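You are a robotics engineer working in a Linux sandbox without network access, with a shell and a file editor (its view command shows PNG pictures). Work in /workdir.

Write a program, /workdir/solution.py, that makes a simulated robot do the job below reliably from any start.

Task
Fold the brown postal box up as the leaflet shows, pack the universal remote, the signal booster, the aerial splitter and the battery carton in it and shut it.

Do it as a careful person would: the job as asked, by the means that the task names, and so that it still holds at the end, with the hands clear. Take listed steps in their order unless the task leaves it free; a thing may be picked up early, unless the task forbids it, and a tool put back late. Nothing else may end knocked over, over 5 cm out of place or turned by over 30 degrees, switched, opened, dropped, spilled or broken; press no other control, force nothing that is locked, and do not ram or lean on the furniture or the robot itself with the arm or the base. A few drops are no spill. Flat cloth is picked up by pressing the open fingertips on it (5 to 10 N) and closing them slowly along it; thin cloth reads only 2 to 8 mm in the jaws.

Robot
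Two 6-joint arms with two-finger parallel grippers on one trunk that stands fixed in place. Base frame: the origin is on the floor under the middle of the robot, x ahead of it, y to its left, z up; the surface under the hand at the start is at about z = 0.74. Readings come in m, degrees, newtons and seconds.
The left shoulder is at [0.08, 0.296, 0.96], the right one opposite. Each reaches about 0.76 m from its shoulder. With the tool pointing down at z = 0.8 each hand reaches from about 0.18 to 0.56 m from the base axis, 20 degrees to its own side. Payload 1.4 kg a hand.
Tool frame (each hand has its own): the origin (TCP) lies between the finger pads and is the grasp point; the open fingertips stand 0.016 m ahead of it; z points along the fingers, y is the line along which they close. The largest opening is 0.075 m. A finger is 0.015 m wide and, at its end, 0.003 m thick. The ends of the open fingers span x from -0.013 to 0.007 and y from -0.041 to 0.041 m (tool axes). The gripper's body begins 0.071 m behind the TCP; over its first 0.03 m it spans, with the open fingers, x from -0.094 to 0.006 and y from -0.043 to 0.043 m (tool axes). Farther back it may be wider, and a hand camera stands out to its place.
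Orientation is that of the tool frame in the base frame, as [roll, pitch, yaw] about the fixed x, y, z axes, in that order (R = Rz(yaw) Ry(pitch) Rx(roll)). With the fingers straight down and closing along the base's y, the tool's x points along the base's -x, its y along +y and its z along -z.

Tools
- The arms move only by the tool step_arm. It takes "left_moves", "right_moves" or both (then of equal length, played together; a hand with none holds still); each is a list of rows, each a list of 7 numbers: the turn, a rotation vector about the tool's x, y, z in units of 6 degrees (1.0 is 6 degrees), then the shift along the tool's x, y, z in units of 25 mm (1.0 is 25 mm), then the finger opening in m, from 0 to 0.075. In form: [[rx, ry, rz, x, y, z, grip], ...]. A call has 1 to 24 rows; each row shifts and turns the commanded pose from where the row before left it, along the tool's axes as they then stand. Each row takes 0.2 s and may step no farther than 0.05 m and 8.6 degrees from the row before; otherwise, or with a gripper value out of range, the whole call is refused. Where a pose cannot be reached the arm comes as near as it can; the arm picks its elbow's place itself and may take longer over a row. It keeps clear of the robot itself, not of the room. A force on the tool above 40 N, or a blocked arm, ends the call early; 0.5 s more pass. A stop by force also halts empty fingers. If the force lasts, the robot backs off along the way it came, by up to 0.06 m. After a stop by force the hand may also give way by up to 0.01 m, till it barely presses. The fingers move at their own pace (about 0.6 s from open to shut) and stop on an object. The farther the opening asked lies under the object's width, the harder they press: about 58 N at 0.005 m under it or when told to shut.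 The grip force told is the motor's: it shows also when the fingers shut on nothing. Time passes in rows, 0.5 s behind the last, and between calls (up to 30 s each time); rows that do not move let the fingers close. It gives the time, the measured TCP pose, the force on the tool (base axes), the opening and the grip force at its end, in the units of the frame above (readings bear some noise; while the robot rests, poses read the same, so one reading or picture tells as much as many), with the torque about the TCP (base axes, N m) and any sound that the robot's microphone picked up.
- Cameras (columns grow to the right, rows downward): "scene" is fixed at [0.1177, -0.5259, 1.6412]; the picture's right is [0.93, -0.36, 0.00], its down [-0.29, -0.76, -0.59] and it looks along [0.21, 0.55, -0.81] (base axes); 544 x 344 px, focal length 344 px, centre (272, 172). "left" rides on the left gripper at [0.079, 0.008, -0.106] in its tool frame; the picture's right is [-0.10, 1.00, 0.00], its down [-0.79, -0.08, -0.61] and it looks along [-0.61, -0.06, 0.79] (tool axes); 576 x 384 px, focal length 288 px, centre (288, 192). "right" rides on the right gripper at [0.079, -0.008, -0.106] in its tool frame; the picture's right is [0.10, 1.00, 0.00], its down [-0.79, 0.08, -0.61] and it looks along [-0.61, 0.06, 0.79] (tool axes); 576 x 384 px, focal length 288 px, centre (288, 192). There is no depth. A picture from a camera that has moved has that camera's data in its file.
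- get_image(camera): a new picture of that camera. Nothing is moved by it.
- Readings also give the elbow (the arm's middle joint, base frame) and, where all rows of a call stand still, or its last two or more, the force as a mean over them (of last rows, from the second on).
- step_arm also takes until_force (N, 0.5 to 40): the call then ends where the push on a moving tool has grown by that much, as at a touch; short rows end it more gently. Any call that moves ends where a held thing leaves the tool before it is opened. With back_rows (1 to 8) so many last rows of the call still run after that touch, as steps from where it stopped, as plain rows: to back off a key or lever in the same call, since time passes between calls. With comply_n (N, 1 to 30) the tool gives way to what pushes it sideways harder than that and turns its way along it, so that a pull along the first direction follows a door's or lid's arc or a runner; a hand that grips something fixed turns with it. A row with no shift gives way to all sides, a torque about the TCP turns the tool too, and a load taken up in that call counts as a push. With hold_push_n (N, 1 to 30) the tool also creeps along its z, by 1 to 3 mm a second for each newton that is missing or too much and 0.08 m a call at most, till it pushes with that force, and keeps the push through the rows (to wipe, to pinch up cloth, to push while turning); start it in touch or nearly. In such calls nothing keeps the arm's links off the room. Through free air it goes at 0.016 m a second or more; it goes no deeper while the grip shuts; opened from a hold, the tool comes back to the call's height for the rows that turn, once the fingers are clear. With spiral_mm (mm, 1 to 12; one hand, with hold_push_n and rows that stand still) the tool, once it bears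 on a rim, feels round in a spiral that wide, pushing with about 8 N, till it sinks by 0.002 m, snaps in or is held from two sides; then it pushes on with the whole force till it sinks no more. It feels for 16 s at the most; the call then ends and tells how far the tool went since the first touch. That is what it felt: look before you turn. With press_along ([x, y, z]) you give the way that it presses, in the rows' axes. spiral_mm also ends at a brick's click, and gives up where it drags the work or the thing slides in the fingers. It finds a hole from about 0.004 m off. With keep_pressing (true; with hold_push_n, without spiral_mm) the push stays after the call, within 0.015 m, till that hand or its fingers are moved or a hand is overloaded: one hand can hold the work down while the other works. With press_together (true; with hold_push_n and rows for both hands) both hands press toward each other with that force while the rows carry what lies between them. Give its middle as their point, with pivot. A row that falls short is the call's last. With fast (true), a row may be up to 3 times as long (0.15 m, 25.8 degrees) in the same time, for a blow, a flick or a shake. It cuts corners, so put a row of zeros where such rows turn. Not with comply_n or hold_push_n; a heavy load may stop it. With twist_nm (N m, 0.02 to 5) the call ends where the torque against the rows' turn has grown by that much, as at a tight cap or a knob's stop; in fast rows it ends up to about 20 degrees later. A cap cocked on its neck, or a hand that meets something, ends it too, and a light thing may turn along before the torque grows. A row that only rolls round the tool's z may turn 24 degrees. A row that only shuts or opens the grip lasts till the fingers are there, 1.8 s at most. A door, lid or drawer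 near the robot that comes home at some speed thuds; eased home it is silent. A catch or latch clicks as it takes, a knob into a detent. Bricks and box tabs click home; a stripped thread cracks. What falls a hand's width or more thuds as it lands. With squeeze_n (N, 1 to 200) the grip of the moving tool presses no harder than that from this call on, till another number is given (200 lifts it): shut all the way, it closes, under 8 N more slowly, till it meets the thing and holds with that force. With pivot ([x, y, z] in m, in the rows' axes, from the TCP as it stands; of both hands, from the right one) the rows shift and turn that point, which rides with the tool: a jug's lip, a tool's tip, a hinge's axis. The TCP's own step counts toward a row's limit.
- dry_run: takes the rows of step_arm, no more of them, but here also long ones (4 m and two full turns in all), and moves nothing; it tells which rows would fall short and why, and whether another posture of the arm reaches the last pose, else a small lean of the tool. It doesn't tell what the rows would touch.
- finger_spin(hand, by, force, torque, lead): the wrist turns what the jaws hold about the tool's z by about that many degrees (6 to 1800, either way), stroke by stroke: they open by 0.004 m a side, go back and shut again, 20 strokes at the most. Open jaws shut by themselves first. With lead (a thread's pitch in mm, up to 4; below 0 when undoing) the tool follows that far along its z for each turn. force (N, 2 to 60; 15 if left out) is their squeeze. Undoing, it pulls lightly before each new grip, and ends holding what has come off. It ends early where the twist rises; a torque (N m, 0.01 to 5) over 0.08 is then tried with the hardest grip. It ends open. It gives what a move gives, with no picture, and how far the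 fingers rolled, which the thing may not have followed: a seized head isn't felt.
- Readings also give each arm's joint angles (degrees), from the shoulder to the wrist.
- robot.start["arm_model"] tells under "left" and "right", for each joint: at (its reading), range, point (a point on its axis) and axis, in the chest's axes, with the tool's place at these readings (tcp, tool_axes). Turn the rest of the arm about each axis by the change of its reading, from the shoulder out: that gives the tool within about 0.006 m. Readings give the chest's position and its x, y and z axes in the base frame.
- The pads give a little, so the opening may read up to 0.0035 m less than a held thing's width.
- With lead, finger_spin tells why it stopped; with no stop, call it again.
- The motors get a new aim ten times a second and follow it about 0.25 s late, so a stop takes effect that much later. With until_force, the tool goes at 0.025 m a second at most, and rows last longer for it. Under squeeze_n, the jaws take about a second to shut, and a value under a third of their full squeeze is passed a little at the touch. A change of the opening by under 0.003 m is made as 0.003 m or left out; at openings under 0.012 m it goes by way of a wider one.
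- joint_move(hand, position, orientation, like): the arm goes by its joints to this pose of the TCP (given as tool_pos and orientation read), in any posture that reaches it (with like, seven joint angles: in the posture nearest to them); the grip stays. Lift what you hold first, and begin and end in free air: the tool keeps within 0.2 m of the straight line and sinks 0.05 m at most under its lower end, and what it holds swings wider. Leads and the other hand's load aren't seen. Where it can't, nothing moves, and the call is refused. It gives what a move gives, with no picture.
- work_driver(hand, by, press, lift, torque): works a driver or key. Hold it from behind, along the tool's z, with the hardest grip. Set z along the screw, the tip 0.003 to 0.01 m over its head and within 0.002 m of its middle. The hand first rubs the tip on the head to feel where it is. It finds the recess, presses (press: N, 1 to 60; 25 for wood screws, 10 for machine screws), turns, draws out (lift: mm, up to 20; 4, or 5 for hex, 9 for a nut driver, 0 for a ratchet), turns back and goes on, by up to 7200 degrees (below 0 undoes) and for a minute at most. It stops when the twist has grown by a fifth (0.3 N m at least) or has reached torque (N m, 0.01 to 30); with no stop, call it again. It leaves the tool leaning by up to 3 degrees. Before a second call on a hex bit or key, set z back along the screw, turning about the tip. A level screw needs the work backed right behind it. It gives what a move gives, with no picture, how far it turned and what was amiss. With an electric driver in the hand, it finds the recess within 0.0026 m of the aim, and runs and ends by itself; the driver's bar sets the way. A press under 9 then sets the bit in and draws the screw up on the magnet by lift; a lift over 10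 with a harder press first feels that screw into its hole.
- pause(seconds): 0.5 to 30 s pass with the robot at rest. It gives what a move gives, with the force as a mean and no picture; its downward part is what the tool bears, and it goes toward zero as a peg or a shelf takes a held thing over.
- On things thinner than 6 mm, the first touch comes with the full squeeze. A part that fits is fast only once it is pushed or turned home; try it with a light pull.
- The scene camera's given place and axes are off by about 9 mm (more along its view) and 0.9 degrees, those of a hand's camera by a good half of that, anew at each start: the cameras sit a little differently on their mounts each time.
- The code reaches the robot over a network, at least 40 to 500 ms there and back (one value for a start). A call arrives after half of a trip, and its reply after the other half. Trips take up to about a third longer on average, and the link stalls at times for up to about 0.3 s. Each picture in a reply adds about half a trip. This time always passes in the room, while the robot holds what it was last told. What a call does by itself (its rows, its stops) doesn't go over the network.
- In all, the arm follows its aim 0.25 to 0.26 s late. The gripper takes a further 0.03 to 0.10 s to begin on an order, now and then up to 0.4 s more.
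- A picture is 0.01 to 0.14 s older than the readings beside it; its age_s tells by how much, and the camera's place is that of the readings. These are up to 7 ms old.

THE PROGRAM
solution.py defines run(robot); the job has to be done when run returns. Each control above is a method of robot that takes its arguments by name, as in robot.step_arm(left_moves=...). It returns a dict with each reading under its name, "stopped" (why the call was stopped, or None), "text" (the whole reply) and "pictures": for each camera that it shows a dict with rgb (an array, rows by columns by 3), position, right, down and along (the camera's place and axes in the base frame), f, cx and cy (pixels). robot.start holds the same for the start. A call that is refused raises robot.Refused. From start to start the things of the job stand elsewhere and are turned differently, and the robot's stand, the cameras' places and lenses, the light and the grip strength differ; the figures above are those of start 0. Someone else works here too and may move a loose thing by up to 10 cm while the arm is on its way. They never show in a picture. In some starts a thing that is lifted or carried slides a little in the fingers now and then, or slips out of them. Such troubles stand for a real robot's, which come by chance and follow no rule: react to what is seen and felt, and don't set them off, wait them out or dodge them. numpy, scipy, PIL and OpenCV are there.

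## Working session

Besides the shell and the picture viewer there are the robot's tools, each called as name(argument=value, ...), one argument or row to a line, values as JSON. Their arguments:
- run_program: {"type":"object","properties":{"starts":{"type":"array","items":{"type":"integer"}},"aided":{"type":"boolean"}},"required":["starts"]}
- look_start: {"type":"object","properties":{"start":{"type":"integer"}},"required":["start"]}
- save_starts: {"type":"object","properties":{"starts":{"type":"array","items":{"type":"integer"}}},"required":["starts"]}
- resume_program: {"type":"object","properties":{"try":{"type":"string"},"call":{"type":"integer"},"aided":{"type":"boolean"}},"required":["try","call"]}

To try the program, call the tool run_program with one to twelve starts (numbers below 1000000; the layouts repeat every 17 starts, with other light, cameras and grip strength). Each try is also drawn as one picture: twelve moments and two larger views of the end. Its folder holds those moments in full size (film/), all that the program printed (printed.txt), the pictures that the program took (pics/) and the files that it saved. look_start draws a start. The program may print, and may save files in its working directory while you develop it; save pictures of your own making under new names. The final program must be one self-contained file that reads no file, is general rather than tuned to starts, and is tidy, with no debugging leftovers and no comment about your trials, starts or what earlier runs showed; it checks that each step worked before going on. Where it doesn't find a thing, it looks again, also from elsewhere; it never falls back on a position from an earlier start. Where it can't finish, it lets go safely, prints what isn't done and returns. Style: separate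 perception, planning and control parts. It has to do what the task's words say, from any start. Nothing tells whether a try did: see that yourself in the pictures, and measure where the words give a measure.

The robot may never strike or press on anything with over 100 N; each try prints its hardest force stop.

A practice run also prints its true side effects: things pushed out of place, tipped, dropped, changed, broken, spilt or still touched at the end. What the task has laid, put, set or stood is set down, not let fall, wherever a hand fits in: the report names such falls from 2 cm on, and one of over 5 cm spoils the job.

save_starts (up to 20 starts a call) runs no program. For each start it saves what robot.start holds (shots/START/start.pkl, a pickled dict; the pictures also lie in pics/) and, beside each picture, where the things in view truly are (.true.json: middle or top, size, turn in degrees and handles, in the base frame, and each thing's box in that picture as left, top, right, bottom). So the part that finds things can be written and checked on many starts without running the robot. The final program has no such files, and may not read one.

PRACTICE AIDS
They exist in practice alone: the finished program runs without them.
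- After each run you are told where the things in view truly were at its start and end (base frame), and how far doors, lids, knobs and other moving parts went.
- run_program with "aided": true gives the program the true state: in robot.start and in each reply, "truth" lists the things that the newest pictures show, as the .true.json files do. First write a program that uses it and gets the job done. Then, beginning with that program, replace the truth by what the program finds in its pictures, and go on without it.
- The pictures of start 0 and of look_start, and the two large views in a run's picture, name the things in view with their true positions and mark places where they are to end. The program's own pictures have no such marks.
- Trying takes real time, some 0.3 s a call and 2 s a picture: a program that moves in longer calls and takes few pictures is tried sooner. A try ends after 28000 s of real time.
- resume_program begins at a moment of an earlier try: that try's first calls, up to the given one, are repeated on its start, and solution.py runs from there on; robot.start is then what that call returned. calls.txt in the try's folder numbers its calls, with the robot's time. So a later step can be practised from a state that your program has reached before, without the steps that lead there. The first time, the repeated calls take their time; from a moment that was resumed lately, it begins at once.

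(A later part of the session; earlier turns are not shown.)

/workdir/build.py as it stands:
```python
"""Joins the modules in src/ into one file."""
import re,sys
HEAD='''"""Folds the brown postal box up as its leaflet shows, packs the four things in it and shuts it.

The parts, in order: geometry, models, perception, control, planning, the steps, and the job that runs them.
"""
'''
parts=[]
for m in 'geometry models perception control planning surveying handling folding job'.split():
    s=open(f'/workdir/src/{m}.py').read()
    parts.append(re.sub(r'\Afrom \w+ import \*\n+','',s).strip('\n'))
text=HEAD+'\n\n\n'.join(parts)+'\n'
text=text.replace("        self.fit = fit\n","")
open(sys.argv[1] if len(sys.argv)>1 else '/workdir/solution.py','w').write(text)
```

resume_program(
  try="113_start210",
  call=223,
  aided=true,
)

```text
start 210: the program ran to its end; ended at 574 s after 112 calls; force stops 0; side effects: none; picture: runs/118_start210/film.png
truly, at the start (base frame, m): brown postal box middle [0.461, 0.094, 0.741], turned 163.0 degrees; brown postal box inside top [0.46, 0.092, 0.743], turned 163.0 degrees; signal booster middle [0.4, -0.317, 0.751], turned -91.0 degrees; aerial splitter middle [0.292, -0.272, 0.748], turned -33.0 degrees; battery carton middle [0.551, 0.384, 0.748], turned 138.0 degrees; brown postal box right lid wing middle [0.289, -0.074, 0.741], turned to 0.0 degrees (shut 90.0, open 0.0); brown postal box right back ear middle [0.309, 0.029, 0.741], turned to 0.0 degrees (shut 90.0, open 0.0); brown postal box lid middle [0.401, -0.105, 0.741], turned to 0.0 degrees (shut 90.0, open 0.0); brown postal box right front ear middle [0.371, 0.233, 0.741], turned to -0.0 degrees (shut 90.0, open 0.0); brown postal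 box back wall middle [0.43, -0.008, 0.741], turned to -0.0 degrees (shut 90.0, open 0.0); brown postal box lid flap middle [0.373, -0.197, 0.741], turned to 0.0 degrees (shut 90.0, open 0.0); brown postal box right side middle [0.34, 0.13, 0.741], turned to 0.0 degrees (shut 90.0, open 0.0); brown postal box wall top middle [0.499, 0.222, 0.741], turned to -0.0 degrees (shut 90.0, open 0.0); brown postal box front wall middle [0.491, 0.196, 0.741], turned to -0.0 degrees (shut 90.0, open 0.0); brown postal box inner wall middle [0.507, 0.249, 0.741], turned to -0.0 degrees (shut 90.0, open 0.0); brown postal box left lid wing middle [0.511, -0.141, 0.741], turned to 0.0 degrees (shut 90.0, open 0.0)
truly, at the end (base frame, m): brown postal box middle [0.395, 0.044, 0.742], turned -178.0 degrees; universal remote middle [0.282, 0.493, 0.749], turned -175.0 degrees; brown postal box inside top [0.395, 0.042, 0.743], turned -178.0 degrees; signal booster middle [0.4, -0.37, 0.751], turned -89.0 degrees; aerial splitter middle [0.306, -0.454, 0.748], turned -88.0 degrees; battery carton middle [0.551, 0.384, 0.748], turned 138.0 degrees; brown postal box lid flap middle [0.403, -0.26, 0.742], turned to 0.0 degrees (shut 90.0, open 0.0); brown postal box right lid wing middle [0.285, -0.17, 0.742], turned to 0.1 degrees (shut 90.0, open 0.0); brown postal box lid middle [0.401, -0.163, 0.741], turned to 0.0 degrees (shut 90.0, open 0.0); brown postal box wall top middle [0.393, 0.122, 0.791], turned to 89.4 degrees (shut 90.0, open 0.0); brown postal box front wall middle [0.393, 0.126, 0.766], turned to 89.4 degrees (shut 90.0, open 0.0); brown postal box inner wall middle [0.393, 0.119, 0.767], turned to 89.8 degrees (shut 90.0, open 0.0); brown postal box left lid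 wing middle [0.517, -0.163, 0.742], turned to 0.1 degrees (shut 90.0, open 0.0); brown postal box right back ear middle [0.323, -0.037, 0.766], turned to 87.6 degrees (shut 90.0, open 0.0); brown postal box right side middle [0.293, 0.041, 0.766], turned to 89.2 degrees (shut 90.0, open 0.0); brown postal box back wall middle [0.398, -0.062, 0.741], turned to -0.0 degrees (shut 90.0, open 0.0)
truly, parts that move: brown postal box right lid wing turns from 90 (shut) to 0 (open) degrees: 0 at the start, 0 to 0.1 on the way, 0.1 at the end; brown postal box right back ear turns from 90 (shut) to 0 (open) degrees: 0 at the start, -69.4 to 161.5 on the way, 87.6 at the end; brown postal box lid turns from 90 (shut) to 0 (open) degrees: 0 at the start, 0 to 0.1 on the way, 0 at the end; brown postal box right front ear turns from 90 (shut) to 0 (open) degrees: -0 at the start, -69.5 to 147.1 on the way, 89.6 at the end; brown postal box back wall turns from 90 (shut) to 0 (open) degrees: -0 at the start, -0.2 to -0 on the way, -0 at the end; brown postal box lid flap turns from 90 (shut) to 0 (open) degrees: 0 at the start, 0 to 0 on the way, 0 at the end; brown postal box right side turns from 90 (shut) to 0 (open) degrees: 0 at the start, 0 to 158.1 on the way, 89.2 at the end; brown postal box wall top turns from 90 (shut) to 0 (open) degrees: -0 at the start, -0 to 89.4 on the way, 89.4 at the end
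OK 8 [] fear+=90 front=89 fear-=90 side+=89 bear+=88 rim=89 inner=90 bear-=86 side-=89
```

```bash
cd /workdir && tmp/fl 118_start210 "force_tabs|lock_front 1[0-9]|TROUB" | cut -c1-150
```

```text
 [277] force_tabs 8 l p[419.6 125.5 34.7] F[-7 -0 0] o17.0 >> 89.0/64.8/103.4 tab y16.50 z2.46 
 [281] force_tabs 8 r p[319.4 110.2 84.4] F[-1 -1 3] o0.0 >> 89.0/65.0/103.2 tab y16.51 z2.44 
 [283] force_tabs/press 1 r p[318.4 109.5 63.8] F[-1 -2 3] o0.0 >> 89.0/65.0/103.2 tab y16.51 z2.44 
 [285] force_tabs/press 11 r p[317.8 109.5 55.5] F[-1 -2 18] o0.0 >> 88.9/76.6/92.7 tab y16.03 z0.97 
 [289] force_tabs 5 l p[424 127.7 34.4] F[-0 -0 -1] o9.2 G8 >> 90.0/69.5/110.5 tab y6.37 z0.58 HL
 [291] force_tabs 2 l p[424.9 128.2 33.7] F[-6 2 3] o9.2 G8 r p[318.4 111.6 67] F[2 2 -2] o0.0 >> 90.0/69.5/110.5 tab y6.37 z0.58 
 [293] force_tabs/press 1 r p[318.4 111.6 67.1] F[1 0 -2] o0.0 >> 90.0/69.5/110.5 tab y6.37 z0.58 
 [295] force_tabs/press 11 r p[316.5 110 55] F[-0 -2 17] o0.0 >> 89.8/74.2/106.0 tab y6.37 z0.07 
 [297] force_tabs 7 l p[425.4 128.7 32.9] F[-4 -1 2] o9.2 G8 r p[315.6 108.7 52.5] F[-1 -2 22] o0.0 CLICK*2 >> 89.6/80.2/100.2 tab y6.35 z-0.60 
 [301] force_tabs 4 r p[344.8 38.7 92.8] F[0 0 -2] o0.0 >> 89.6/80.3/100.1 tab y6.35 z-0.61 
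 [303] force_tabs/press 3 r p[372.6 26.7 32.1] F[-3 -2 1] o0.0 >> 89.6/80.3/100.1 tab y6.35 z-0.61 
 [305] force_tabs/press 9 r p[367.1 17.5 15.2] F[1 -1 20] o0.0 >> 89.6/80.3/100.1 tab y6.35 z-0.61 
 [321] lock_front 14 l p[369 122.8 61.6] F[-1 -0 27] o0.0 >> 90.5/88.9/90.2 tab y7.58 z-1.73 
```

```bash
cd /workdir && python build.py && wc -l solution.py && python -m pyflakes solution.py 2>&1 | head; awk 'length>120' solution.py; diff backup/solution_107.py solution.py; cp solution.py backup/solution_119.py; rm -rf backup/src_119; cp -r src backup/src_119
```

```text
2231 solution.py
python3.13: No module named pyflakes
1919,1922c1919,1925
<     """For stiff creases: the jaws only guide the double wall while the other hand bears on its top."""
<     around, top = partial(around_wall, w, wall, x=-45), Hold(w, hold.arm, vec(70, wall - 6, 51), tilt=73, push=19)
<     between = w.aim(vec(50, 0, 75), tool(EX, -EY, 50))
<     w.move({arm: around(16, 17)}, step=0.01, rest=2)
---
>     """For stiff creases: the jaws guide the tabs over their slots, then the other hand bears on the wall's top.
> 
>     The first press, with loose jaws, softens the crease. The guiding grip must be light, or it holds the tabs up.
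>     """
>     around = partial(around_wall, w, wall, 14, x=-45)
>     top, between = Hold(w, hold.arm, vec(70, wall - 9, 51), tilt=73, push=18), w.aim(vec(50, 0, 75), tool(EX, -EY, 50))
>     w.move({arm: around(17)}, step=0.01, rest=2)
1925,1929c1928,1939
<     top.press()
<     for opening, push in ((10.5, 23), (10.5, 27), (14, 27), (9, 27), (9, 31)):
<         if w.clicks < 2:
<             w.move({arm: around(14, opening), hold.arm: top.at(2, push)}, step=0.005, rest=6)
<     top.ease()
---
>     for guide in (None, 9, 9.5, 8.5, 9.5):
>         if guide:
>             w.move({arm: around(guide)}, rest=4)
>         top.press()
>         for opening, push in ((guide, 22), (guide, 26), (14, 29)):
>             if guide and w.clicks < 2:
>                 w.move({arm: around(opening), hold.arm: top.at(2, push)}, step=0.005, rest=4)
>         if apply(hold.arm.pose(), TIP)[2] < TABLE + 0.015:
>             raise Trouble('the finger has slipped off the front wall')
>         top.ease()
>         if w.clicks >= 2:
>             break
1955c1965
<     w.move({arm: [on_top(54), on_top(52, 12), on_top(52, 25)]}, step=0.004, rest=3)
---
>     w.move({arm: [on_top(54), on_top(52, 12), on_top(52, 30)]}, step=0.004, rest=3)
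```

run_program(
  starts=[220,221,222,223,224,225,226,227,228,229],
)

```text
start 220: the program ran to its end; ended at 1037 s after 485 calls; force stops 0; side effects: none; picture: runs/119_start220/film.png
truly, at the start (base frame, m): brown postal box middle [0.477, 0.02, 0.741], turned -155.0 degrees; universal remote middle [0.419, 0.284, 0.749], turned -83.0 degrees; brown postal box inside top [0.478, 0.018, 0.743], turned -155.0 degrees; signal booster middle [0.662, -0.392, 0.751], turned 103.0 degrees; aerial splitter middle [0.515, -0.357, 0.748], turned -169.0 degrees; battery carton middle [0.57, 0.285, 0.748], turned -81.0 degrees; brown postal box right front ear middle [0.317, 0.063, 0.741], turned to -0.0 degrees (shut 90.0, open 0.0); brown postal box wall top middle [0.42, 0.141, 0.741], turned to -0.0 degrees (shut 90.0, open 0.0); brown postal box inner wall middle [0.408, 0.166, 0.741], turned to -0.0 degrees (shut 90.0, open 0.0); brown postal box front wall middle [0.431, 0.116, 0.741], turned to -0.0 degrees (shut 90.0, open 0.0); brown postal box right side middle [0.363, -0.034, 0.741], turned to 0.0 degrees (shut 90.0, open 0.0); brown postal box left front ear middle [0.545, 0.171, 0.741], turned to -0.0 degrees (shut 90.0, open 0.0); brown postal box right back ear middle [0.408, -0.13, 0.741], turned to 0.0 degrees (shut 90.0, open 0.0); brown postal box back wall middle [0.523, -0.076, 0.741], turned to -0.0 degrees (shut 90.0, open 0.0); brown postal box left side middle [0.591, 0.074, 0.741], turned to 0.0 degrees (shut 90.0, open 0.0); brown postal box right lid wing middle [0.462, -0.22, 0.741], turned to 0.0 degrees (shut 90.0, open 0.0)
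truly, at the end (base frame, m): brown postal box middle [0.409, 0.059, 0.741], turned -177.0 degrees; universal remote middle [0.408, 0.089, 0.752], turned -89.0 degrees; brown postal box inside top [0.409, 0.057, 0.743], turned -177.0 degrees; brown postal box wall top middle [0.406, 0.137, 0.79], turned to 92.2 degrees (shut 90.0, open 0.0); brown postal box front wall middle [0.406, 0.141, 0.766], turned to 89.4 degrees (shut 90.0, open 0.0); brown postal box inner wall middle [0.406, 0.134, 0.766], turned to 87.0 degrees (shut 90.0, open 0.0); brown postal box lid flap middle [0.406, 0.129, 0.767], turned to 86.1 degrees (shut 90.0, open 0.0); brown postal box right side middle [0.308, 0.054, 0.766], turned to 90.0 degrees (shut 90.0, open 0.0); brown postal box lid middle [0.41, 0.052, 0.789], turned to 93.6 degrees (shut 90.0, open 0.0); brown postal box back wall middle [0.413, -0.024, 0.766], turned to 87.5 degrees (shut 90.0, open 0.0); brown postal box left side middle [0.511, 0.064, 0.766], turned to 89.5 degrees (shut 90.0, open 0.0)
truly, parts that move: brown postal box right front ear turns from 90 (shut) to 0 (open) degrees: -0 at the start, -69.8 to 156.1 on the way, 89.6 at the end; brown postal box wall top turns from 90 (shut) to 0 (open) degrees: -0 at the start, -0 to 98.1 on the way, 92.2 at the end; brown postal box inner wall turns from 90 (shut) to 0 (open) degrees: -0 at the start, -0 to 110.2 on the way, 87 at the end; brown postal box front wall turns from 90 (shut) to 0 (open) degrees: -0 at the start, -0.1 to 90.5 on the way, 89.4 at the end; brown postal box right side turns from 90 (shut) to 0 (open) degrees: 0 at the start, 0 to 158.2 on the way, 90 at the end; brown postal box left front ear turns from 90 (shut) to 0 (open) degrees: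 -0 at the start, -48.3 to 163.3 on the way, 89.6 at the end; brown postal box right back ear turns from 90 (shut) to 0 (open) degrees: 0 at the start, -69.8 to 161 on the way, 90 at the end; brown postal box back wall turns from 90 (shut) to 0 (open) degrees: -0 at the start, -0.1 to 90.5 on the way, 87.5 at the end
The box is folded, packed and shut.

start 221: the program ran to its end; ended at 854 s after 499 calls; force stops 0; side effects: none; picture: runs/119_start221/film.png
truly, at the start (base frame, m): brown postal box middle [0.321, 0.082, 0.741], turned -177.0 degrees; universal remote middle [0.435, 0.46, 0.749], turned -163.0 degrees; brown postal box inside top [0.321, 0.081, 0.743], turned -177.0 degrees; signal booster middle [0.614, -0.173, 0.751], turned -76.0 degrees; aerial splitter middle [0.363, -0.322, 0.748], turned 140.0 degrees; brown postal box inner wall middle [0.312, 0.244, 0.741], turned to -0.0 degrees (shut 90.0, open 0.0); brown postal box wall top middle [0.314, 0.216, 0.741], turned to -0.0 degrees (shut 90.0, open 0.0); brown postal box left front ear middle [0.441, 0.196, 0.741], turned to -0.0 degrees (shut 90.0, open 0.0); brown postal box front wall middle [0.315, 0.188, 0.741], turned to -0.0 degrees (shut 90.0, open 0.0); brown postal box back wall middle [0.327, -0.024, 0.741], turned to -0.0 degrees (shut 90.0, open 0.0); brown postal box right back ear middle [0.201, -0.03, 0.741], turned to 0.0 degrees (shut 90.0, open 0.0); brown postal box right lid wing middle [0.217, -0.134, 0.741], turned to 0.0 degrees (shut 90.0, open 0.0); brown postal box lid middle [0.332, -0.125, 0.741], turned to 0.0 degrees (shut 90.0, open 0.0); brown postal box right side middle [0.195, 0.075, 0.741], turned to 0.0 degrees (shut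 90.0, open 0.0); brown postal box left side middle [0.447, 0.089, 0.741], turned to 0.0 degrees (shut 90.0, open 0.0); brown postal box right front ear middle [0.189, 0.183, 0.741], turned to -0.0 degrees (shut 90.0, open 0.0)
truly, at the end (base frame, m): brown postal box middle [0.404, 0.044, 0.741], turned -180.0 degrees; universal remote middle [0.406, 0.076, 0.752], turned 90.0 degrees; brown postal box wall top middle [0.404, 0.122, 0.791], turned to 89.6 degrees (shut 90.0, open 0.0); brown postal box front wall middle [0.404, 0.125, 0.766], turned to 89.4 degrees (shut 90.0, open 0.0); brown postal box inner wall middle [0.404, 0.118, 0.766], turned to 89.6 degrees (shut 90.0, open 0.0); brown postal box lid flap middle [0.404, 0.114, 0.77], turned to 87.3 degrees (shut 90.0, open 0.0); brown postal box right side middle [0.303, 0.043, 0.766], turned to 89.2 degrees (shut 90.0, open 0.0); brown postal box right lid wing middle [0.308, 0.04, 0.771], turned to 90.4 degrees (shut 90.0, open 0.0); brown postal box lid middle [0.404, 0.037, 0.79], turned to 92.4 degrees (shut 90.0, open 0.0); brown postal box back wall middle [0.405, -0.039, 0.766], turned to 87.8 degrees (shut 90.0, open 0.0); brown postal box left side middle [0.506, 0.044, 0.766], turned to 89.2 degrees (shut 90.0, open 0.0)
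truly, parts that move: brown postal box inner wall turns from 90 (shut) to 0 (open) degrees: -0 at the start, -0 to 110.7 on the way, 89.6 at the end; brown postal box wall top turns from 90 (shut) to 0 (open) degrees: -0 at the start, -0 to 89.6 on the way, 89.6 at the end; brown postal box left front ear turns from 90 (shut) to 0 (open) degrees: -0 at the start, -46.3 to 164.8 on the way, 89.6 at the end; brown postal box front wall turns from 90 (shut) to 0 (open) degrees: -0 at the start, -0.1 to 91 on the way, 89.4 at the end; brown postal box back wall turns from 90 (shut) to 0 (open) degrees: -0 at the start, -0.1 to 90.5 on the way, 87.8 at the end; brown postal box right back ear turns from 90 (shut) to 0 (open) degrees: 0 at the start, -68.4 to 161.5 on the way, 89.4 at the end; brown postal box right lid wing turns from 90 (shut) to 0 (open) degrees: 0 at the start, 0 to 166.9 on the way, 90.4 at the end; brown postal box lid turns from 90 (shut) to 0 (open) degrees: 0 at the start, -0.1 to 92.4 on the way, 92.4 at the end
packing the battery carton: the battery carton slipped out of the fingers
The box is folded, packed and shut.

start 222: the program ran to its end; ended at 842 s after 464 calls; force stops 0; side effects: none; picture: runs/119_start222/film.png
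truly, at the start (base frame, m): brown postal box middle [0.376, 0.072, 0.741], turned 159.0 degrees; universal remote middle [0.28, 0.308, 0.749], turned 118.0 degrees; brown postal box inside top [0.375, 0.07, 0.743], turned 159.0 degrees; signal booster middle [0.454, -0.416, 0.751], turned 97.0 degrees; aerial splitter middle [0.278, -0.353, 0.748], turned 133.0 degrees; battery carton middle [0.478, 0.362, 0.748], turned -97.0 degrees; brown postal box right front ear middle [0.297, 0.218, 0.741], turned to -0.0 degrees (shut 90.0, open 0.0); brown postal box front wall middle [0.414, 0.171, 0.741], turned to -0.0 degrees (shut 90.0, open 0.0); brown postal box wall top middle [0.425, 0.197, 0.741], turned to -0.0 degrees (shut 90.0, open 0.0); brown postal box inner wall middle [0.434, 0.222, 0.741], turned to -0.0 degrees (shut 90.0, open 0.0); brown postal box right side middle [0.258, 0.118, 0.741], turned to 0.0 degrees (shut 90.0, open 0.0); brown postal box lid middle [0.301, -0.121, 0.741], turned to 0.0 degrees (shut 90.0, open 0.0); brown postal box back wall middle [0.337, -0.027, 0.741], turned to -0.0 degrees (shut 90.0, open 0.0); brown postal box left lid wing middle [0.408, -0.166, 0.741], turned to 0.0 degrees (shut 90.0, open 0.0); brown postal box lid flap middle [0.266, -0.211, 0.741], turned to 0.0 degrees (shut 90.0, open 0.0); brown postal box right lid wing middle [0.192, -0.082, 0.741], turned to 0.0 degrees (shut 90.0, open 0.0)
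truly, at the end (base frame, m): brown postal box middle [0.401, 0.047, 0.741], turned -180.0 degrees; universal remote middle [0.405, 0.079, 0.752], turned 90.0 degrees; brown postal box inside top [0.401, 0.045, 0.743], turned -180.0 degrees; aerial splitter middle [0.339, 0.024, 0.751], turned 92.0 degrees; brown postal box wall top middle [0.401, 0.125, 0.791], turned to 89.8 degrees (shut 90.0, open 0.0); brown postal box front wall middle [0.4, 0.129, 0.766], turned to 89.4 degrees (shut 90.0, open 0.0); brown postal box inner wall middle [0.401, 0.122, 0.766], turned to 89.4 degrees (shut 90.0, open 0.0); brown postal box lid flap middle [0.401, 0.118, 0.768], turned to 88.5 degrees (shut 90.0, open 0.0); brown postal box right side middle [0.299, 0.046, 0.766], turned to 89.3 degrees (shut 90.0, open 0.0); brown postal box right lid wing middle [0.304, 0.044, 0.771], turned to 90.2 degrees (shut 90.0, open 0.0); brown postal box back wall middle [0.401, -0.035, 0.766], turned to 89.2 degrees (shut 90.0, open 0.0); brown postal box lid middle [0.401, 0.041, 0.79], turned to 91.6 degrees (shut 90.0, open 0.0); brown postal box left side middle [0.503, 0.047, 0.766], turned to 89.3 degrees (shut 90.0, open 0.0)
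truly, parts that move: brown postal box right front ear turns from 90 (shut) to 0 (open) degrees: -0 at the start, -64.4 to 151.7 on the way, 89.6 at the end; brown postal box front wall turns from 90 (shut) to 0 (open) degrees: -0 at the start, -0.1 to 91.2 on the way, 89.4 at the end; brown postal box wall top turns from 90 (shut) to 0 (open) degrees: -0 at the start, -0 to 89.9 on the way, 89.8 at the end; brown postal box inner wall turns from 90 (shut) to 0 (open) degrees: -0 at the start, -0 to 110.5 on the way, 89.4 at the end; brown postal box right side turns from 90 (shut) to 0 (open) degrees: 0 at the start, 0 to 156.6 on the way, 89.3 at the end; brown postal box lid turns from 90 (shut) to 0 (open) degrees: 0 at the start, 0 to 91.6 on the way, 91.6 at the end; brown postal box back wall turns from 90 (shut) to 0 (open) degrees: -0 at the start, -0.1 to 90.5 on the way, 89.2 at the end; brown postal box left lid wing turns from 90 (shut) to 0 (open) degrees: 0 at the start, 0 to 172 on the way, 96.9 at the end
The box is folded, packed and shut.

start 223: the program ran to its end; ended at 890 s after 522 calls; force stops 0; side effects: none; picture: runs/119_start223/film.png
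truly, at the start (base frame, m): brown postal box middle [0.494, -0.02, 0.741], turned 163.0 degrees; universal remote middle [0.619, 0.35, 0.749], turned 53.0 degrees; brown postal box inside top [0.493, -0.021, 0.743], turned 163.0 degrees; signal booster middle [0.547, -0.428, 0.751], turned -12.0 degrees; aerial splitter middle [0.775, -0.311, 0.748], turned -102.0 degrees; battery carton middle [0.389, 0.297, 0.748], turned 36.0 degrees; brown postal box right front ear middle [0.403, 0.119, 0.741], turned to -0.0 degrees (shut 90.0, open 0.0); brown postal box right side middle [0.373, 0.016, 0.741], turned to 0.0 degrees (shut 90.0, open 0.0); brown postal box right back ear middle [0.343, -0.085, 0.741], turned to 0.0 degrees (shut 90.0, open 0.0); brown postal box front wall middle [0.524, 0.082, 0.741], turned to -0.0 degrees (shut 90.0, open 0.0); brown postal box wall top middle [0.532, 0.109, 0.741], turned to -0.0 degrees (shut 90.0, open 0.0); brown postal box inner wall middle [0.54, 0.135, 0.741], turned to -0.0 degrees (shut 90.0, open 0.0); brown postal box lid flap middle [0.407, -0.311, 0.741], turned to 0.0 degrees (shut 90.0, open 0.0); brown postal box back wall middle [0.463, -0.122, 0.741], turned to -0.0 degrees (shut 90.0, open 0.0); brown postal box right lid wing middle [0.323, -0.188, 0.741], turned to 0.0 degrees (shut 90.0, open 0.0); brown postal box lid middle [0.435, -0.218, 0.741], turned to 0.0 degrees (shut 90.0, open 0.0)
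truly, at the end (base frame, m): brown postal box middle [0.412, 0.001, 0.741], turned -180.0 degrees; universal remote middle [0.407, 0.03, 0.752], turned 90.0 degrees; brown postal box inside top [0.412, -0.001, 0.743], turned -180.0 degrees; signal booster middle [0.457, -0.031, 0.754], turned 91.0 degrees; aerial splitter middle [0.352, -0.026, 0.751], turned -90.0 degrees; battery carton middle [0.396, -0.029, 0.751], turned 0.0 degrees; brown postal box right back ear middle [0.339, -0.078, 0.766], turned to 89.5 degrees (shut 90.0, open 0.0); brown postal box wall top middle [0.412, 0.079, 0.79], turned to 91.3 degrees (shut 90.0, open 0.0); brown postal box back wall middle [0.413, -0.081, 0.766], turned to 88.2 degrees (shut 90.0, open 0.0); brown postal box front wall middle [0.412, 0.083, 0.766], turned to 89.4 degrees (shut 90.0, open 0.0); brown postal box inner wall middle [0.412, 0.076, 0.766], turned to 87.9 degrees (shut 90.0, open 0.0); brown postal box lid flap middle [0.412, 0.071, 0.766], turned to 86.3 degrees (shut 90.0, open 0.0); brown postal box right lid wing middle [0.315, -0.004, 0.769], turned to 90.3 degrees (shut 90.0, open 0.0); brown postal box right side middle [0.311, 0.0, 0.766], turned to 89.5 degrees (shut 90.0, open 0.0); brown postal box lid middle [0.412, -0.006, 0.788], turned to 93.5 degrees (shut 90.0, open 0.0); brown postal box left side middle [0.514, 0.001, 0.766], turned to 89.5 degrees (shut 90.0, open 0.0)
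truly, parts that move: brown postal box right front ear turns from 90 (shut) to 0 (open) degrees: -0 at the start, -62.2 to 155.8 on the way, 89.6 at the end; brown postal box right side turns from 90 (shut) to 0 (open) degrees: 0 at the start, 0 to 156 on the way, 89.5 at the end; brown postal box right back ear turns from 90 (shut) to 0 (open) degrees: 0 at the start, -62.2 to 163.5 on the way, 89.5 at the end; brown postal box front wall turns from 90 (shut) to 0 (open) degrees: -0 at the start, -0.1 to 91 on the way, 89.4 at the end; brown postal box wall top turns from 90 (shut) to 0 (open) degrees: -0 at the start, -0 to 96.9 on the way, 91.3 at the end; brown postal box inner wall turns from 90 (shut) to 0 (open) degrees: -0 at the start, -0 to 110.6 on the way, 87.9 at the end; brown postal box lid flap turns from 90 (shut) to 0 (open) degrees: 0 at the start, 0 to 122.8 on the way, 86.3 at the end; brown postal box back wall turns from 90 (shut) to 0 (open) degrees: -0 at the start, -0.1 to 90.5 on the way, 88.2 at the end
The box is folded, packed and shut.

start 224: the program ran to its end; ended at 830 s after 462 calls; force stops 0; side effects: none; picture: runs/119_start224/film.png
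truly, at the start (base frame, m): brown postal box middle [0.416, -0.015, 0.741], turned 144.0 degrees; universal remote middle [0.456, 0.324, 0.749], turned 77.0 degrees; brown postal box inside top [0.415, -0.016, 0.743], turned 144.0 degrees; signal booster middle [0.535, -0.367, 0.751], turned -104.0 degrees; aerial splitter middle [0.405, -0.43, 0.748], turned 140.0 degrees; battery carton middle [0.327, 0.412, 0.748], turned -145.0 degrees; brown postal box lid middle [0.294, -0.182, 0.741], turned to -0.0 degrees (shut 90.0, open 0.0); brown postal box back wall middle [0.353, -0.101, 0.741], turned to -0.0 degrees (shut 90.0, open 0.0); brown postal box lid flap middle [0.237, -0.26, 0.741], turned to 0.0 degrees (shut 90.0, open 0.0); brown postal box right lid wing middle [0.198, -0.117, 0.741], turned to 0.0 degrees (shut 90.0, open 0.0); brown postal box left lid wing middle [0.385, -0.253, 0.741], turned to 0.0 degrees (shut 90.0, open 0.0); brown postal box right front ear middle [0.377, 0.146, 0.741], turned to -0.0 degrees (shut 90.0, open 0.0); brown postal box right side middle [0.313, 0.059, 0.741], turned to 0.0 degrees (shut 90.0, open 0.0); brown postal box right back ear middle [0.251, -0.026, 0.741], turned to 0.0 degrees (shut 90.0, open 0.0); brown postal box left back ear middle [0.455, -0.174, 0.741], turned to 0.0 degrees (shut 90.0, open 0.0); brown postal box front wall middle [0.478, 0.071, 0.741], turned to -0.0 degrees (shut 90.0, open 0.0)
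truly, at the end (base frame, m): brown postal box middle [0.415, 0.043, 0.741], turned 177.0 degrees; universal remote middle [0.424, 0.073, 0.752], turned 86.0 degrees; brown postal box inside top [0.415, 0.041, 0.743], turned 177.0 degrees; brown postal box wall top middle [0.419, 0.121, 0.791], turned to 89.9 degrees (shut 90.0, open 0.0); brown postal box front wall middle [0.419, 0.125, 0.766], turned to 89.4 degrees (shut 90.0, open 0.0); brown postal box lid flap middle [0.418, 0.114, 0.766], turned to 87.3 degrees (shut 90.0, open 0.0); brown postal box right side middle [0.313, 0.048, 0.766], turned to 89.4 degrees (shut 90.0, open 0.0); brown postal box right lid wing middle [0.318, 0.044, 0.769], turned to 90.3 degrees (shut 90.0, open 0.0); brown postal box lid middle [0.415, 0.037, 0.788], turned to 92.7 degrees (shut 90.0, open 0.0); brown postal box back wall middle [0.411, -0.039, 0.766], turned to 88.8 degrees (shut 90.0, open 0.0); brown postal box left side middle [0.517, 0.038, 0.766], turned to 89.4 degrees (shut 90.0, open 0.0)
truly, parts that move: brown postal box lid turns from 90 (shut) to 0 (open) degrees: -0 at the start, -0 to 92.7 on the way, 92.7 at the end; brown postal box back wall turns from 90 (shut) to 0 (open) degrees: -0 at the start, -0.1 to 90.5 on the way, 88.8 at the end; brown postal box lid flap turns from 90 (shut) to 0 (open) degrees: 0 at the start, 0 to 125.4 on the way, 87.3 at the end; brown postal box right lid wing turns from 90 (shut) to 0 (open) degrees: 0 at the start, 0 to 163.6 on the way, 90.3 at the end; brown postal box left lid wing turns from 90 (shut) to 0 (open) degrees: 0 at the start, 0 to 172 on the way, 96.4 at the end; brown postal box right front ear turns from 90 (shut) to 0 (open) degrees: -0 at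 the start, -70.3 to 148.1 on the way, 89.6 at the end; brown postal box right side turns from 90 (shut) to 0 (open) degrees: 0 at the start, 0 to 158.4 on the way, 89.4 at the end; brown postal box right back ear turns from 90 (shut) to 0 (open) degrees: 0 at the start, -70.2 to 163 on the way, 89.5 at the end
The box is folded, packed and shut.

start 225: the program ran to its end; ended at 790 s after 467 calls; force stops 0; side effects: none; picture: runs/119_start225/film.png
truly, at the start (base frame, m): brown postal box middle [0.48, 0.056, 0.741], turned 172.0 degrees; universal remote middle [0.419, 0.32, 0.749], turned 147.0 degrees; brown postal box inside top [0.48, 0.054, 0.743], turned 172.0 degrees; signal booster middle [0.597, -0.412, 0.751], turned 109.0 degrees; aerial splitter middle [0.45, -0.407, 0.748], turned 167.0 degrees; battery carton middle [0.384, 0.442, 0.748], turned -27.0 degrees; brown postal box right side middle [0.355, 0.073, 0.741], turned to 0.0 degrees (shut 90.0, open 0.0); brown postal box right front ear middle [0.37, 0.18, 0.741], turned to -0.0 degrees (shut 90.0, open 0.0); brown postal box right lid wing middle [0.336, -0.136, 0.741], turned to 0.0 degrees (shut 90.0, open 0.0); brown postal box right back ear middle [0.34, -0.031, 0.741], turned to 0.0 degrees (shut 90.0, open 0.0); brown postal box lid middle [0.451, -0.149, 0.741], turned to 0.0 degrees (shut 90.0, open 0.0); brown postal box front wall middle [0.495, 0.161, 0.741], turned to -0.0 degrees (shut 90.0, open 0.0); brown postal box back wall middle [0.465, -0.049, 0.741], turned to -0.0 degrees (shut 90.0, open 0.0); brown postal box wall top middle [0.499, 0.189, 0.741], turned to -0.0 degrees (shut 90.0, open 0.0); brown postal box lid flap middle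 [0.437, -0.245, 0.741], turned to 0.0 degrees (shut 90.0, open 0.0); brown postal box inner wall middle [0.502, 0.216, 0.741], turned to -0.0 degrees (shut 90.0, open 0.0)
truly, at the end (base frame, m): brown postal box middle [0.423, 0.018, 0.741], turned 180.0 degrees; universal remote middle [0.427, 0.047, 0.752], turned 89.0 degrees; brown postal box inside top [0.423, 0.016, 0.743], turned 180.0 degrees; signal booster middle [0.47, -0.014, 0.754], turned 90.0 degrees; aerial splitter middle [0.365, -0.008, 0.751], turned -91.0 degrees; battery carton middle [0.404, -0.012, 0.751], turned -1.0 degrees; brown postal box wall top middle [0.424, 0.096, 0.79], turned to 93.7 degrees (shut 90.0, open 0.0); brown postal box front wall middle [0.424, 0.099, 0.766], turned to 89.4 degrees (shut 90.0, open 0.0); brown postal box inner wall middle [0.424, 0.092, 0.766], turned to 85.5 degrees (shut 90.0, open 0.0); brown postal box lid flap middle [0.424, 0.088, 0.765], turned to 85.3 degrees (shut 90.0, open 0.0); brown postal box back wall middle [0.423, -0.065, 0.766], turned to 87.6 degrees (shut 90.0, open 0.0); brown postal box right side middle [0.322, 0.018, 0.766], turned to 90.2 degrees (shut 90.0, open 0.0); brown postal box lid middle [0.423, 0.011, 0.788], turned to 94.4 degrees (shut 90.0, open 0.0); brown postal box left side middle [0.525, 0.017, 0.766], turned to 89.6 degrees (shut 90.0, open 0.0)
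truly, parts that move: brown postal box right side turns from 90 (shut) to 0 (open) degrees: 0 at the start, 0 to 158.4 on the way, 90.2 at the end; brown postal box right front ear turns from 90 (shut) to 0 (open) degrees: -0 at the start, -70.1 to 157.8 on the way, 89.6 at the end; brown postal box right lid wing turns from 90 (shut) to 0 (open) degrees: 0 at the start, 0 to 167 on the way, 91 at the end; brown postal box right back ear turns from 90 (shut) to 0 (open) degrees: 0 at the start, -70.1 to 165.1 on the way, 89.5 at the end; brown postal box lid turns from 90 (shut) to 0 (open) degrees: 0 at the start, -0.1 to 94.4 on the way, 94.4 at the end; brown postal box front wall turns from 90 (shut) to 0 (open) degrees: -0 at the start, -0.1 to 90.7 on the way, 89.4 at the end; brown postal box back wall turns from 90 (shut) to 0 (open) degrees: -0 at the start, -0.1 to 90.5 on the way, 87.6 at the end; brown postal box wall top turns from 90 (shut) to 0 (open) degrees: -0 at the start, -0 to 97.9 on the way, 93.7 at the end
The box is folded, packed and shut.

start 226: the program ran to its end; ended at 812 s after 509 calls; force stops 0; side effects: none; picture: runs/119_start226/film.png
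truly, at the start (base frame, m): brown postal box middle [0.462, 0.125, 0.741], turned 144.0 degrees; universal remote middle [0.465, 0.396, 0.749], turned -81.0 degrees; brown postal box inside top [0.461, 0.124, 0.743], turned 144.0 degrees; signal booster middle [0.347, -0.259, 0.751], turned 83.0 degrees; aerial splitter middle [0.572, -0.388, 0.748], turned -14.0 degrees; battery carton middle [0.631, 0.327, 0.748], turned -41.0 degrees; brown postal box lid flap middle [0.282, -0.119, 0.741], turned to 0.0 degrees (shut 90.0, open 0.0); brown postal box lid middle [0.339, -0.041, 0.741], turned to -0.0 degrees (shut 90.0, open 0.0); brown postal box left lid wing middle [0.431, -0.113, 0.741], turned to 0.0 degrees (shut 90.0, open 0.0); brown postal box right lid wing middle [0.244, 0.025, 0.741], turned to 0.0 degrees (shut 90.0, open 0.0); brown postal box back wall middle [0.399, 0.04, 0.741], turned to -0.0 degrees (shut 90.0, open 0.0); brown postal box right back ear middle [0.298, 0.115, 0.741], turned to 0.0 degrees (shut 90.0, open 0.0); brown postal box right side middle [0.36, 0.2, 0.741], turned to 0.0 degrees (shut 90.0, open 0.0); brown postal box left back ear middle [0.501, -0.034, 0.741], turned to 0.0 degrees (shut 90.0, open 0.0); brown postal box right front ear middle [0.424, 0.287, 0.741], turned to -0.0 degrees (shut 90.0, open 0.0); brown postal box front wall middle [0.525, 0.211, 0.741], turned to -0.0 degrees (shut 90.0, open 0.0)
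truly, at the end (base frame, m): brown postal box middle [0.395, 0.04, 0.741], turned -179.0 degrees; universal remote middle [0.398, 0.07, 0.752], turned -89.0 degrees; brown postal box wall top middle [0.394, 0.118, 0.79], turned to 90.7 degrees (shut 90.0, open 0.0); brown postal box front wall middle [0.394, 0.121, 0.766], turned to 89.4 degrees (shut 90.0, open 0.0); brown postal box lid flap middle [0.394, 0.11, 0.769], turned to 86.5 degrees (shut 90.0, open 0.0); brown postal box right side middle [0.294, 0.037, 0.766], turned to 90.0 degrees (shut 90.0, open 0.0); brown postal box back wall middle [0.397, -0.043, 0.766], turned to 87.5 degrees (shut 90.0, open 0.0); brown postal box lid middle [0.395, 0.032, 0.79], turned to 93.1 degrees (shut 90.0, open 0.0); brown postal box left side middle [0.497, 0.042, 0.766], turned to 89.3 degrees (shut 90.0, open 0.0)
truly, parts that move: brown postal box lid flap turns from 90 (shut) to 0 (open) degrees: 0 at the start, 0 to 119.7 on the way, 86.5 at the end; brown postal box lid turns from 90 (shut) to 0 (open) degrees: -0 at the start, -0.1 to 93.1 on the way, 93.1 at the end; brown postal box left lid wing turns from 90 (shut) to 0 (open) degrees: 0 at the start, 0 to 172 on the way, 95.7 at the end; brown postal box right lid wing turns from 90 (shut) to 0 (open) degrees: 0 at the start, 0 to 163.4 on the way, 89.8 at the end; brown postal box back wall turns from 90 (shut) to 0 (open) degrees: -0 at the start, -0 to 90.5 on the way, 87.5 at the end; brown postal box right back ear turns from 90 (shut) to 0 (open) degrees: 0 at the start, -68.8 to 166.2 on the way, 90 at the end; brown postal box right side turns from 90 (shut) to 0 (open) degrees: 0 at the start, 0 to 158 on the way, 90 at the end; brown postal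 box left back ear turns from 90 (shut) to 0 (open) degrees: 0 at the start, -41.7 to 164.5 on the way, 89.4 at the end
The box is folded, packed and shut.

start 227: the program ran to its end; ended at 802 s after 488 calls; force stops 0; side effects: none; picture: runs/119_start227/film.png
truly, at the start (base frame, m): brown postal box middle [0.461, 0.094, 0.741], turned 163.0 degrees; universal remote middle [0.282, 0.493, 0.749], turned -175.0 degrees; brown postal box inside top [0.46, 0.092, 0.743], turned 163.0 degrees; signal booster middle [0.4, -0.317, 0.751], turned -91.0 degrees; aerial splitter middle [0.292, -0.272, 0.748], turned -33.0 degrees; battery carton middle [0.551, 0.384, 0.748], turned 138.0 degrees; brown postal box right front ear middle [0.371, 0.233, 0.741], turned to -0.0 degrees (shut 90.0, open 0.0); brown postal box right lid wing middle [0.289, -0.074, 0.741], turned to 0.0 degrees (shut 90.0, open 0.0); brown postal box right side middle [0.34, 0.13, 0.741], turned to 0.0 degrees (shut 90.0, open 0.0); brown postal box right back ear middle [0.309, 0.029, 0.741], turned to 0.0 degrees (shut 90.0, open 0.0); brown postal box front wall middle [0.491, 0.196, 0.741], turned to -0.0 degrees (shut 90.0, open 0.0); brown postal box wall top middle [0.499, 0.222, 0.741], turned to -0.0 degrees (shut 90.0, open 0.0); brown postal box inner wall middle [0.507, 0.249, 0.741], turned to -0.0 degrees (shut 90.0, open 0.0); brown postal box lid middle [0.401, -0.105, 0.741], turned to 0.0 degrees (shut 90.0, open 0.0); brown postal box back wall middle [0.43, -0.008, 0.741], turned to -0.0 degrees (shut 90.0, open 0.0); brown postal box lid flap middle [0.373, -0.197, 0.741], turned to 0.0 degrees (shut 90.0, open 0.0)
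truly, at the end (base frame, m): brown postal box middle [0.382, 0.064, 0.741], turned 180.0 degrees; universal remote middle [0.388, 0.093, 0.752], turned 90.0 degrees; brown postal box inside top [0.382, 0.063, 0.743], turned 180.0 degrees; aerial splitter middle [0.321, 0.039, 0.751], turned -90.0 degrees; battery carton middle [0.36, 0.031, 0.751], turned 178.0 degrees; brown postal box wall top middle [0.382, 0.143, 0.79], turned to 93.7 degrees (shut 90.0, open 0.0); brown postal box front wall middle [0.382, 0.146, 0.766], turned to 89.4 degrees (shut 90.0, open 0.0); brown postal box inner wall middle [0.382, 0.139, 0.766], turned to 85.5 degrees (shut 90.0, open 0.0); brown postal box lid flap middle [0.382, 0.135, 0.77], turned to 87.0 degrees (shut 90.0, open 0.0); brown postal box right side middle [0.28, 0.065, 0.766], turned to 90.0 degrees (shut 90.0, open 0.0); brown postal box right lid wing middle [0.285, 0.061, 0.772], turned to 90.4 degrees (shut 90.0, open 0.0); brown postal box lid middle [0.382, 0.057, 0.79], turned to 92.6 degrees (shut 90.0, open 0.0); brown postal box back wall middle [0.381, -0.018, 0.766], turned to 87.4 degrees (shut 90.0, open 0.0); brown postal box left side middle [0.483, 0.064, 0.766], turned to 89.7 degrees (shut 90.0, open 0.0)
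truly, parts that move: brown postal box right front ear turns from 90 (shut) to 0 (open) degrees: -0 at the start, -68.4 to 150.7 on the way, 89.6 at the end; brown postal box right lid wing turns from 90 (shut) to 0 (open) degrees: 0 at the start, 0 to 172 on the way, 90.4 at the end; brown postal box right side turns from 90 (shut) to 0 (open) degrees: 0 at the start, 0 to 157.8 on the way, 90 at the end; brown postal box right back ear turns from 90 (shut) to 0 (open) degrees: 0 at the start, -68.4 to 161.2 on the way, 89.4 at the end; brown postal box front wall turns from 90 (shut) to 0 (open) degrees: -0 at the start, -0.1 to 90.6 on the way, 89.4 at the end; brown postal box wall top turns from 90 (shut) to 0 (open) degrees: -0 at the start, -0 to 98 on the way, 93.7 at the end; brown postal box inner wall turns from 90 (shut) to 0 (open) degrees: -0 at the start, -0 to 110 on the way, 85.5 at the end; brown postal box lid turns from 90 (shut) to 0 (open) degrees: 0 at the start, 0 to 92.6 on the way, 92.6 at the end
The box is folded, packed and shut.

start 228: the program ran to its end; ended at 853 s after 478 calls; force stops 0; side effects: none; picture: runs/119_start228/film.png
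truly, at the start (base frame, m): brown postal box middle [0.467, -0.047, 0.741], turned -179.0 degrees; universal remote middle [0.653, 0.247, 0.749], turned -47.0 degrees; brown postal box inside top [0.467, -0.048, 0.743], turned -179.0 degrees; signal booster middle [0.535, -0.536, 0.751], turned 4.0 degrees; aerial splitter middle [0.481, -0.442, 0.748], turned 26.0 degrees; battery carton middle [0.398, 0.268, 0.748], turned 91.0 degrees; brown postal box right front ear middle [0.339, 0.059, 0.741], turned to -0.0 degrees (shut 90.0, open 0.0); brown postal box right lid wing middle [0.354, -0.259, 0.741], turned to 0.0 degrees (shut 90.0, open 0.0); brown postal box right back ear middle [0.342, -0.154, 0.741], turned to 0.0 degrees (shut 90.0, open 0.0); brown postal box lid middle [0.47, -0.254, 0.741], turned to 0.0 degrees (shut 90.0, open 0.0); brown postal box inner wall middle [0.464, 0.115, 0.741], turned to -0.0 degrees (shut 90.0, open 0.0); brown postal box wall top middle [0.465, 0.087, 0.741], turned to -0.0 degrees (shut 90.0, open 0.0); brown postal box back wall middle [0.468, -0.153, 0.741], turned to -0.0 degrees (shut 90.0, open 0.0); brown postal box right side middle [0.34, -0.048, 0.741], turned to 0.0 degrees (shut 90.0, open 0.0); brown postal box front wall middle [0.465, 0.06, 0.741], turned to -0.0 degrees (shut 90.0, open 0.0); brown postal box lid flap middle [0.471, -0.35, 0.741], turned to 0.0 degrees (shut 90.0, open 0.0)
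truly, at the end (base frame, m): brown postal box middle [0.398, 0.013, 0.741], turned 180.0 degrees; universal remote middle [0.402, 0.043, 0.752], turned -89.0 degrees; brown postal box wall top middle [0.398, 0.091, 0.79], turned to 92.4 degrees (shut 90.0, open 0.0); brown postal box front wall middle [0.398, 0.094, 0.766], turned to 89.4 degrees (shut 90.0, open 0.0); brown postal box inner wall middle [0.398, 0.087, 0.766], turned to 86.7 degrees (shut 90.0, open 0.0); brown postal box lid flap middle [0.398, 0.083, 0.77], turned to 86.8 degrees (shut 90.0, open 0.0); brown postal box back wall middle [0.397, -0.07, 0.766], turned to 87.4 degrees (shut 90.0, open 0.0); brown postal box right side middle [0.296, 0.013, 0.766], turned to 90.4 degrees (shut 90.0, open 0.0); brown postal box lid middle [0.398, 0.005, 0.79], turned to 92.8 degrees (shut 90.0, open 0.0); brown postal box left side middle [0.499, 0.012, 0.766], turned to 89.5 degrees (shut 90.0, open 0.0)
truly, parts that move: brown postal box right front ear turns from 90 (shut) to 0 (open) degrees: -0 at the start, -73.6 to 153.3 on the way, 89.6 at the end; brown postal box right lid wing turns from 90 (shut) to 0 (open) degrees: 0 at the start, 0 to 170.1 on the way, 90.3 at the end; brown postal box right back ear turns from 90 (shut) to 0 (open) degrees: 0 at the start, -73.5 to 165.5 on the way, 89.4 at the end; brown postal box lid turns from 90 (shut) to 0 (open) degrees: 0 at the start, -0.1 to 92.8 on the way, 92.8 at the end; brown postal box inner wall turns from 90 (shut) to 0 (open) degrees: -0 at the start, -0.4 to 110 on the way, 86.7 at the end; brown postal box wall top turns from 90 (shut) to 0 (open) degrees: -0 at the start, -0 to 97.5 on the way, 92.4 at the end; brown postal box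 back wall turns from 90 (shut) to 0 (open) degrees: -0 at the start, -0 to 90.5 on the way, 87.4 at the end; brown postal box right side turns from 90 (shut) to 0 (open) degrees: 0 at the start, 0 to 159.4 on the way, 90.4 at the end
The box is folded, packed and shut.

start 229: the program ran to its end; ended at 834 s after 504 calls; force stops 0; side effects: none; picture: runs/119_start229/film.png
truly, at the start (base frame, m): brown postal box middle [0.484, -0.038, 0.741], turned 166.0 degrees; universal remote middle [0.585, 0.243, 0.749], turned -122.0 degrees; brown postal box inside top [0.484, -0.04, 0.743], turned 166.0 degrees; signal booster middle [0.361, -0.453, 0.751], turned -3.0 degrees; aerial splitter middle [0.636, -0.262, 0.748], turned -102.0 degrees; battery carton middle [0.351, 0.227, 0.748], turned 82.0 degrees; brown postal box right lid wing middle [0.32, -0.213, 0.741], turned to 0.0 degrees (shut 90.0, open 0.0); brown postal box right back ear middle [0.336, -0.109, 0.741], turned to 0.0 degrees (shut 90.0, open 0.0); brown postal box lid middle [0.433, -0.239, 0.741], turned to 0.0 degrees (shut 90.0, open 0.0); brown postal box back wall middle [0.458, -0.141, 0.741], turned to -0.0 degrees (shut 90.0, open 0.0); brown postal box lid flap middle [0.409, -0.332, 0.741], turned to 0.0 degrees (shut 90.0, open 0.0); brown postal box right side middle [0.362, -0.007, 0.741], turned to 0.0 degrees (shut 90.0, open 0.0); brown postal box right front ear middle [0.389, 0.097, 0.741], turned to -0.0 degrees (shut 90.0, open 0.0); brown postal box left lid wing middle [0.545, -0.271, 0.741], turned to 0.0 degrees (shut 90.0, open 0.0); brown postal box left back ear middle [0.58, -0.172, 0.741], turned to 0.0 degrees (shut 90.0, open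 0.0); brown postal box left side middle [0.607, -0.069, 0.741], turned to 0.0 degrees (shut 90.0, open 0.0)
truly, at the end (base frame, m): brown postal box middle [0.383, 0.034, 0.741], turned -179.0 degrees; universal remote middle [0.388, 0.065, 0.752], turned -89.0 degrees; brown postal box inside top [0.383, 0.033, 0.743], turned -179.0 degrees; brown postal box wall top middle [0.382, 0.113, 0.791], turned to 90.4 degrees (shut 90.0, open 0.0); brown postal box front wall middle [0.382, 0.116, 0.766], turned to 89.4 degrees (shut 90.0, open 0.0); brown postal box lid flap middle [0.382, 0.105, 0.768], turned to 86.3 degrees (shut 90.0, open 0.0); brown postal box back wall middle [0.385, -0.048, 0.766], turned to 87.5 degrees (shut 90.0, open 0.0); brown postal box right side middle [0.282, 0.032, 0.766], turned to 90.1 degrees (shut 90.0, open 0.0); brown postal box lid middle [0.383, 0.027, 0.789], turned to 93.4 degrees (shut 90.0, open 0.0); brown postal box left side middle [0.485, 0.037, 0.766], turned to 90.0 degrees (shut 90.0, open 0.0)
truly, parts that move: brown postal box right lid wing turns from 90 (shut) to 0 (open) degrees: 0 at the start, 0 to 166.6 on the way, 90.4 at the end; brown postal box right back ear turns from 90 (shut) to 0 (open) degrees: 0 at the start, -69.3 to 161.2 on the way, 89.4 at the end; brown postal box lid turns from 90 (shut) to 0 (open) degrees: 0 at the start, 0 to 93.4 on the way, 93.4 at the end; brown postal box back wall turns from 90 (shut) to 0 (open) degrees: -0 at the start, -0.1 to 90.5 on the way, 87.5 at the end; brown postal box lid flap turns from 90 (shut) to 0 (open) degrees: 0 at the start, 0 to 125.7 on the way, 86.3 at the end; brown postal box right side turns from 90 (shut) to 0 (open) degrees: 0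 at the start, 0 to 158.1 on the way, 90.1 at the end; brown postal box right front ear turns from 90 (shut) to 0 (open) degrees: -0 at the start, -69.3 to 158 on the way, 89.6 at the end; brown postal box left lid wing turns from 90 (shut) to 0 (open) degrees: 0 at the start, 0 to 172 on the way, 95.9 at the end
The box is folded, packed and shut.
```

```bash
cd /workdir; cmp solution.py backup/solution_119.py && echo "solution.py == solution_119"; cat tmp/ends.py; python tmp/ends.py 119; for d in runs/119_start*; do echo "$d: $(tr '\n' '|' < $d/printed.txt)"; done
```

```text
solution.py == solution_119
"""ends.py RUN : for each start, the picture after the last packing and the last picture."""
import sys,glob,os,cv2,numpy as np
rows=[]
for d in sorted(glob.glob(f'/workdir/runs/{sys.argv[1]}_start*')):
    p=sorted(glob.glob(d+'/pics/*.png'),key=lambda f:int(os.path.basename(f).split('_')[0]))
    k=int(sys.argv[2]) if len(sys.argv)>2 else 6
    ims=[cv2.resize(cv2.imread(f),(384,256),interpolation=cv2.INTER_AREA) for f in (p[-k],p[-1])]
    cv2.putText(ims[0],d.split('start')[1],(5,22),0,0.8,(0,255,255),2)
    rows.append(np.hstack(ims))
while len(rows)%2: rows.append(0*rows[0])
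cv2.imwrite('/workdir/tmp/v.png',np.vstack([np.hstack(rows[i:i+2]) for i in range(0,len(rows),2)]))
runs/119_start220: The box is folded, packed and shut.|
runs/119_start221: packing the battery carton: the battery carton slipped out of the fingers|The box is folded, packed and shut.|
runs/119_start222: The box is folded, packed and shut.|
runs/119_start223: The box is folded, packed and shut.|
runs/119_start224: The box is folded, packed and shut.|
runs/119_start225: The box is folded, packed and shut.|
runs/119_start226: The box is folded, packed and shut.|
runs/119_start227: The box is folded, packed and shut.|
runs/119_start228: The box is folded, packed and shut.|
runs/119_start229: The box is folded, packed and shut.|
```

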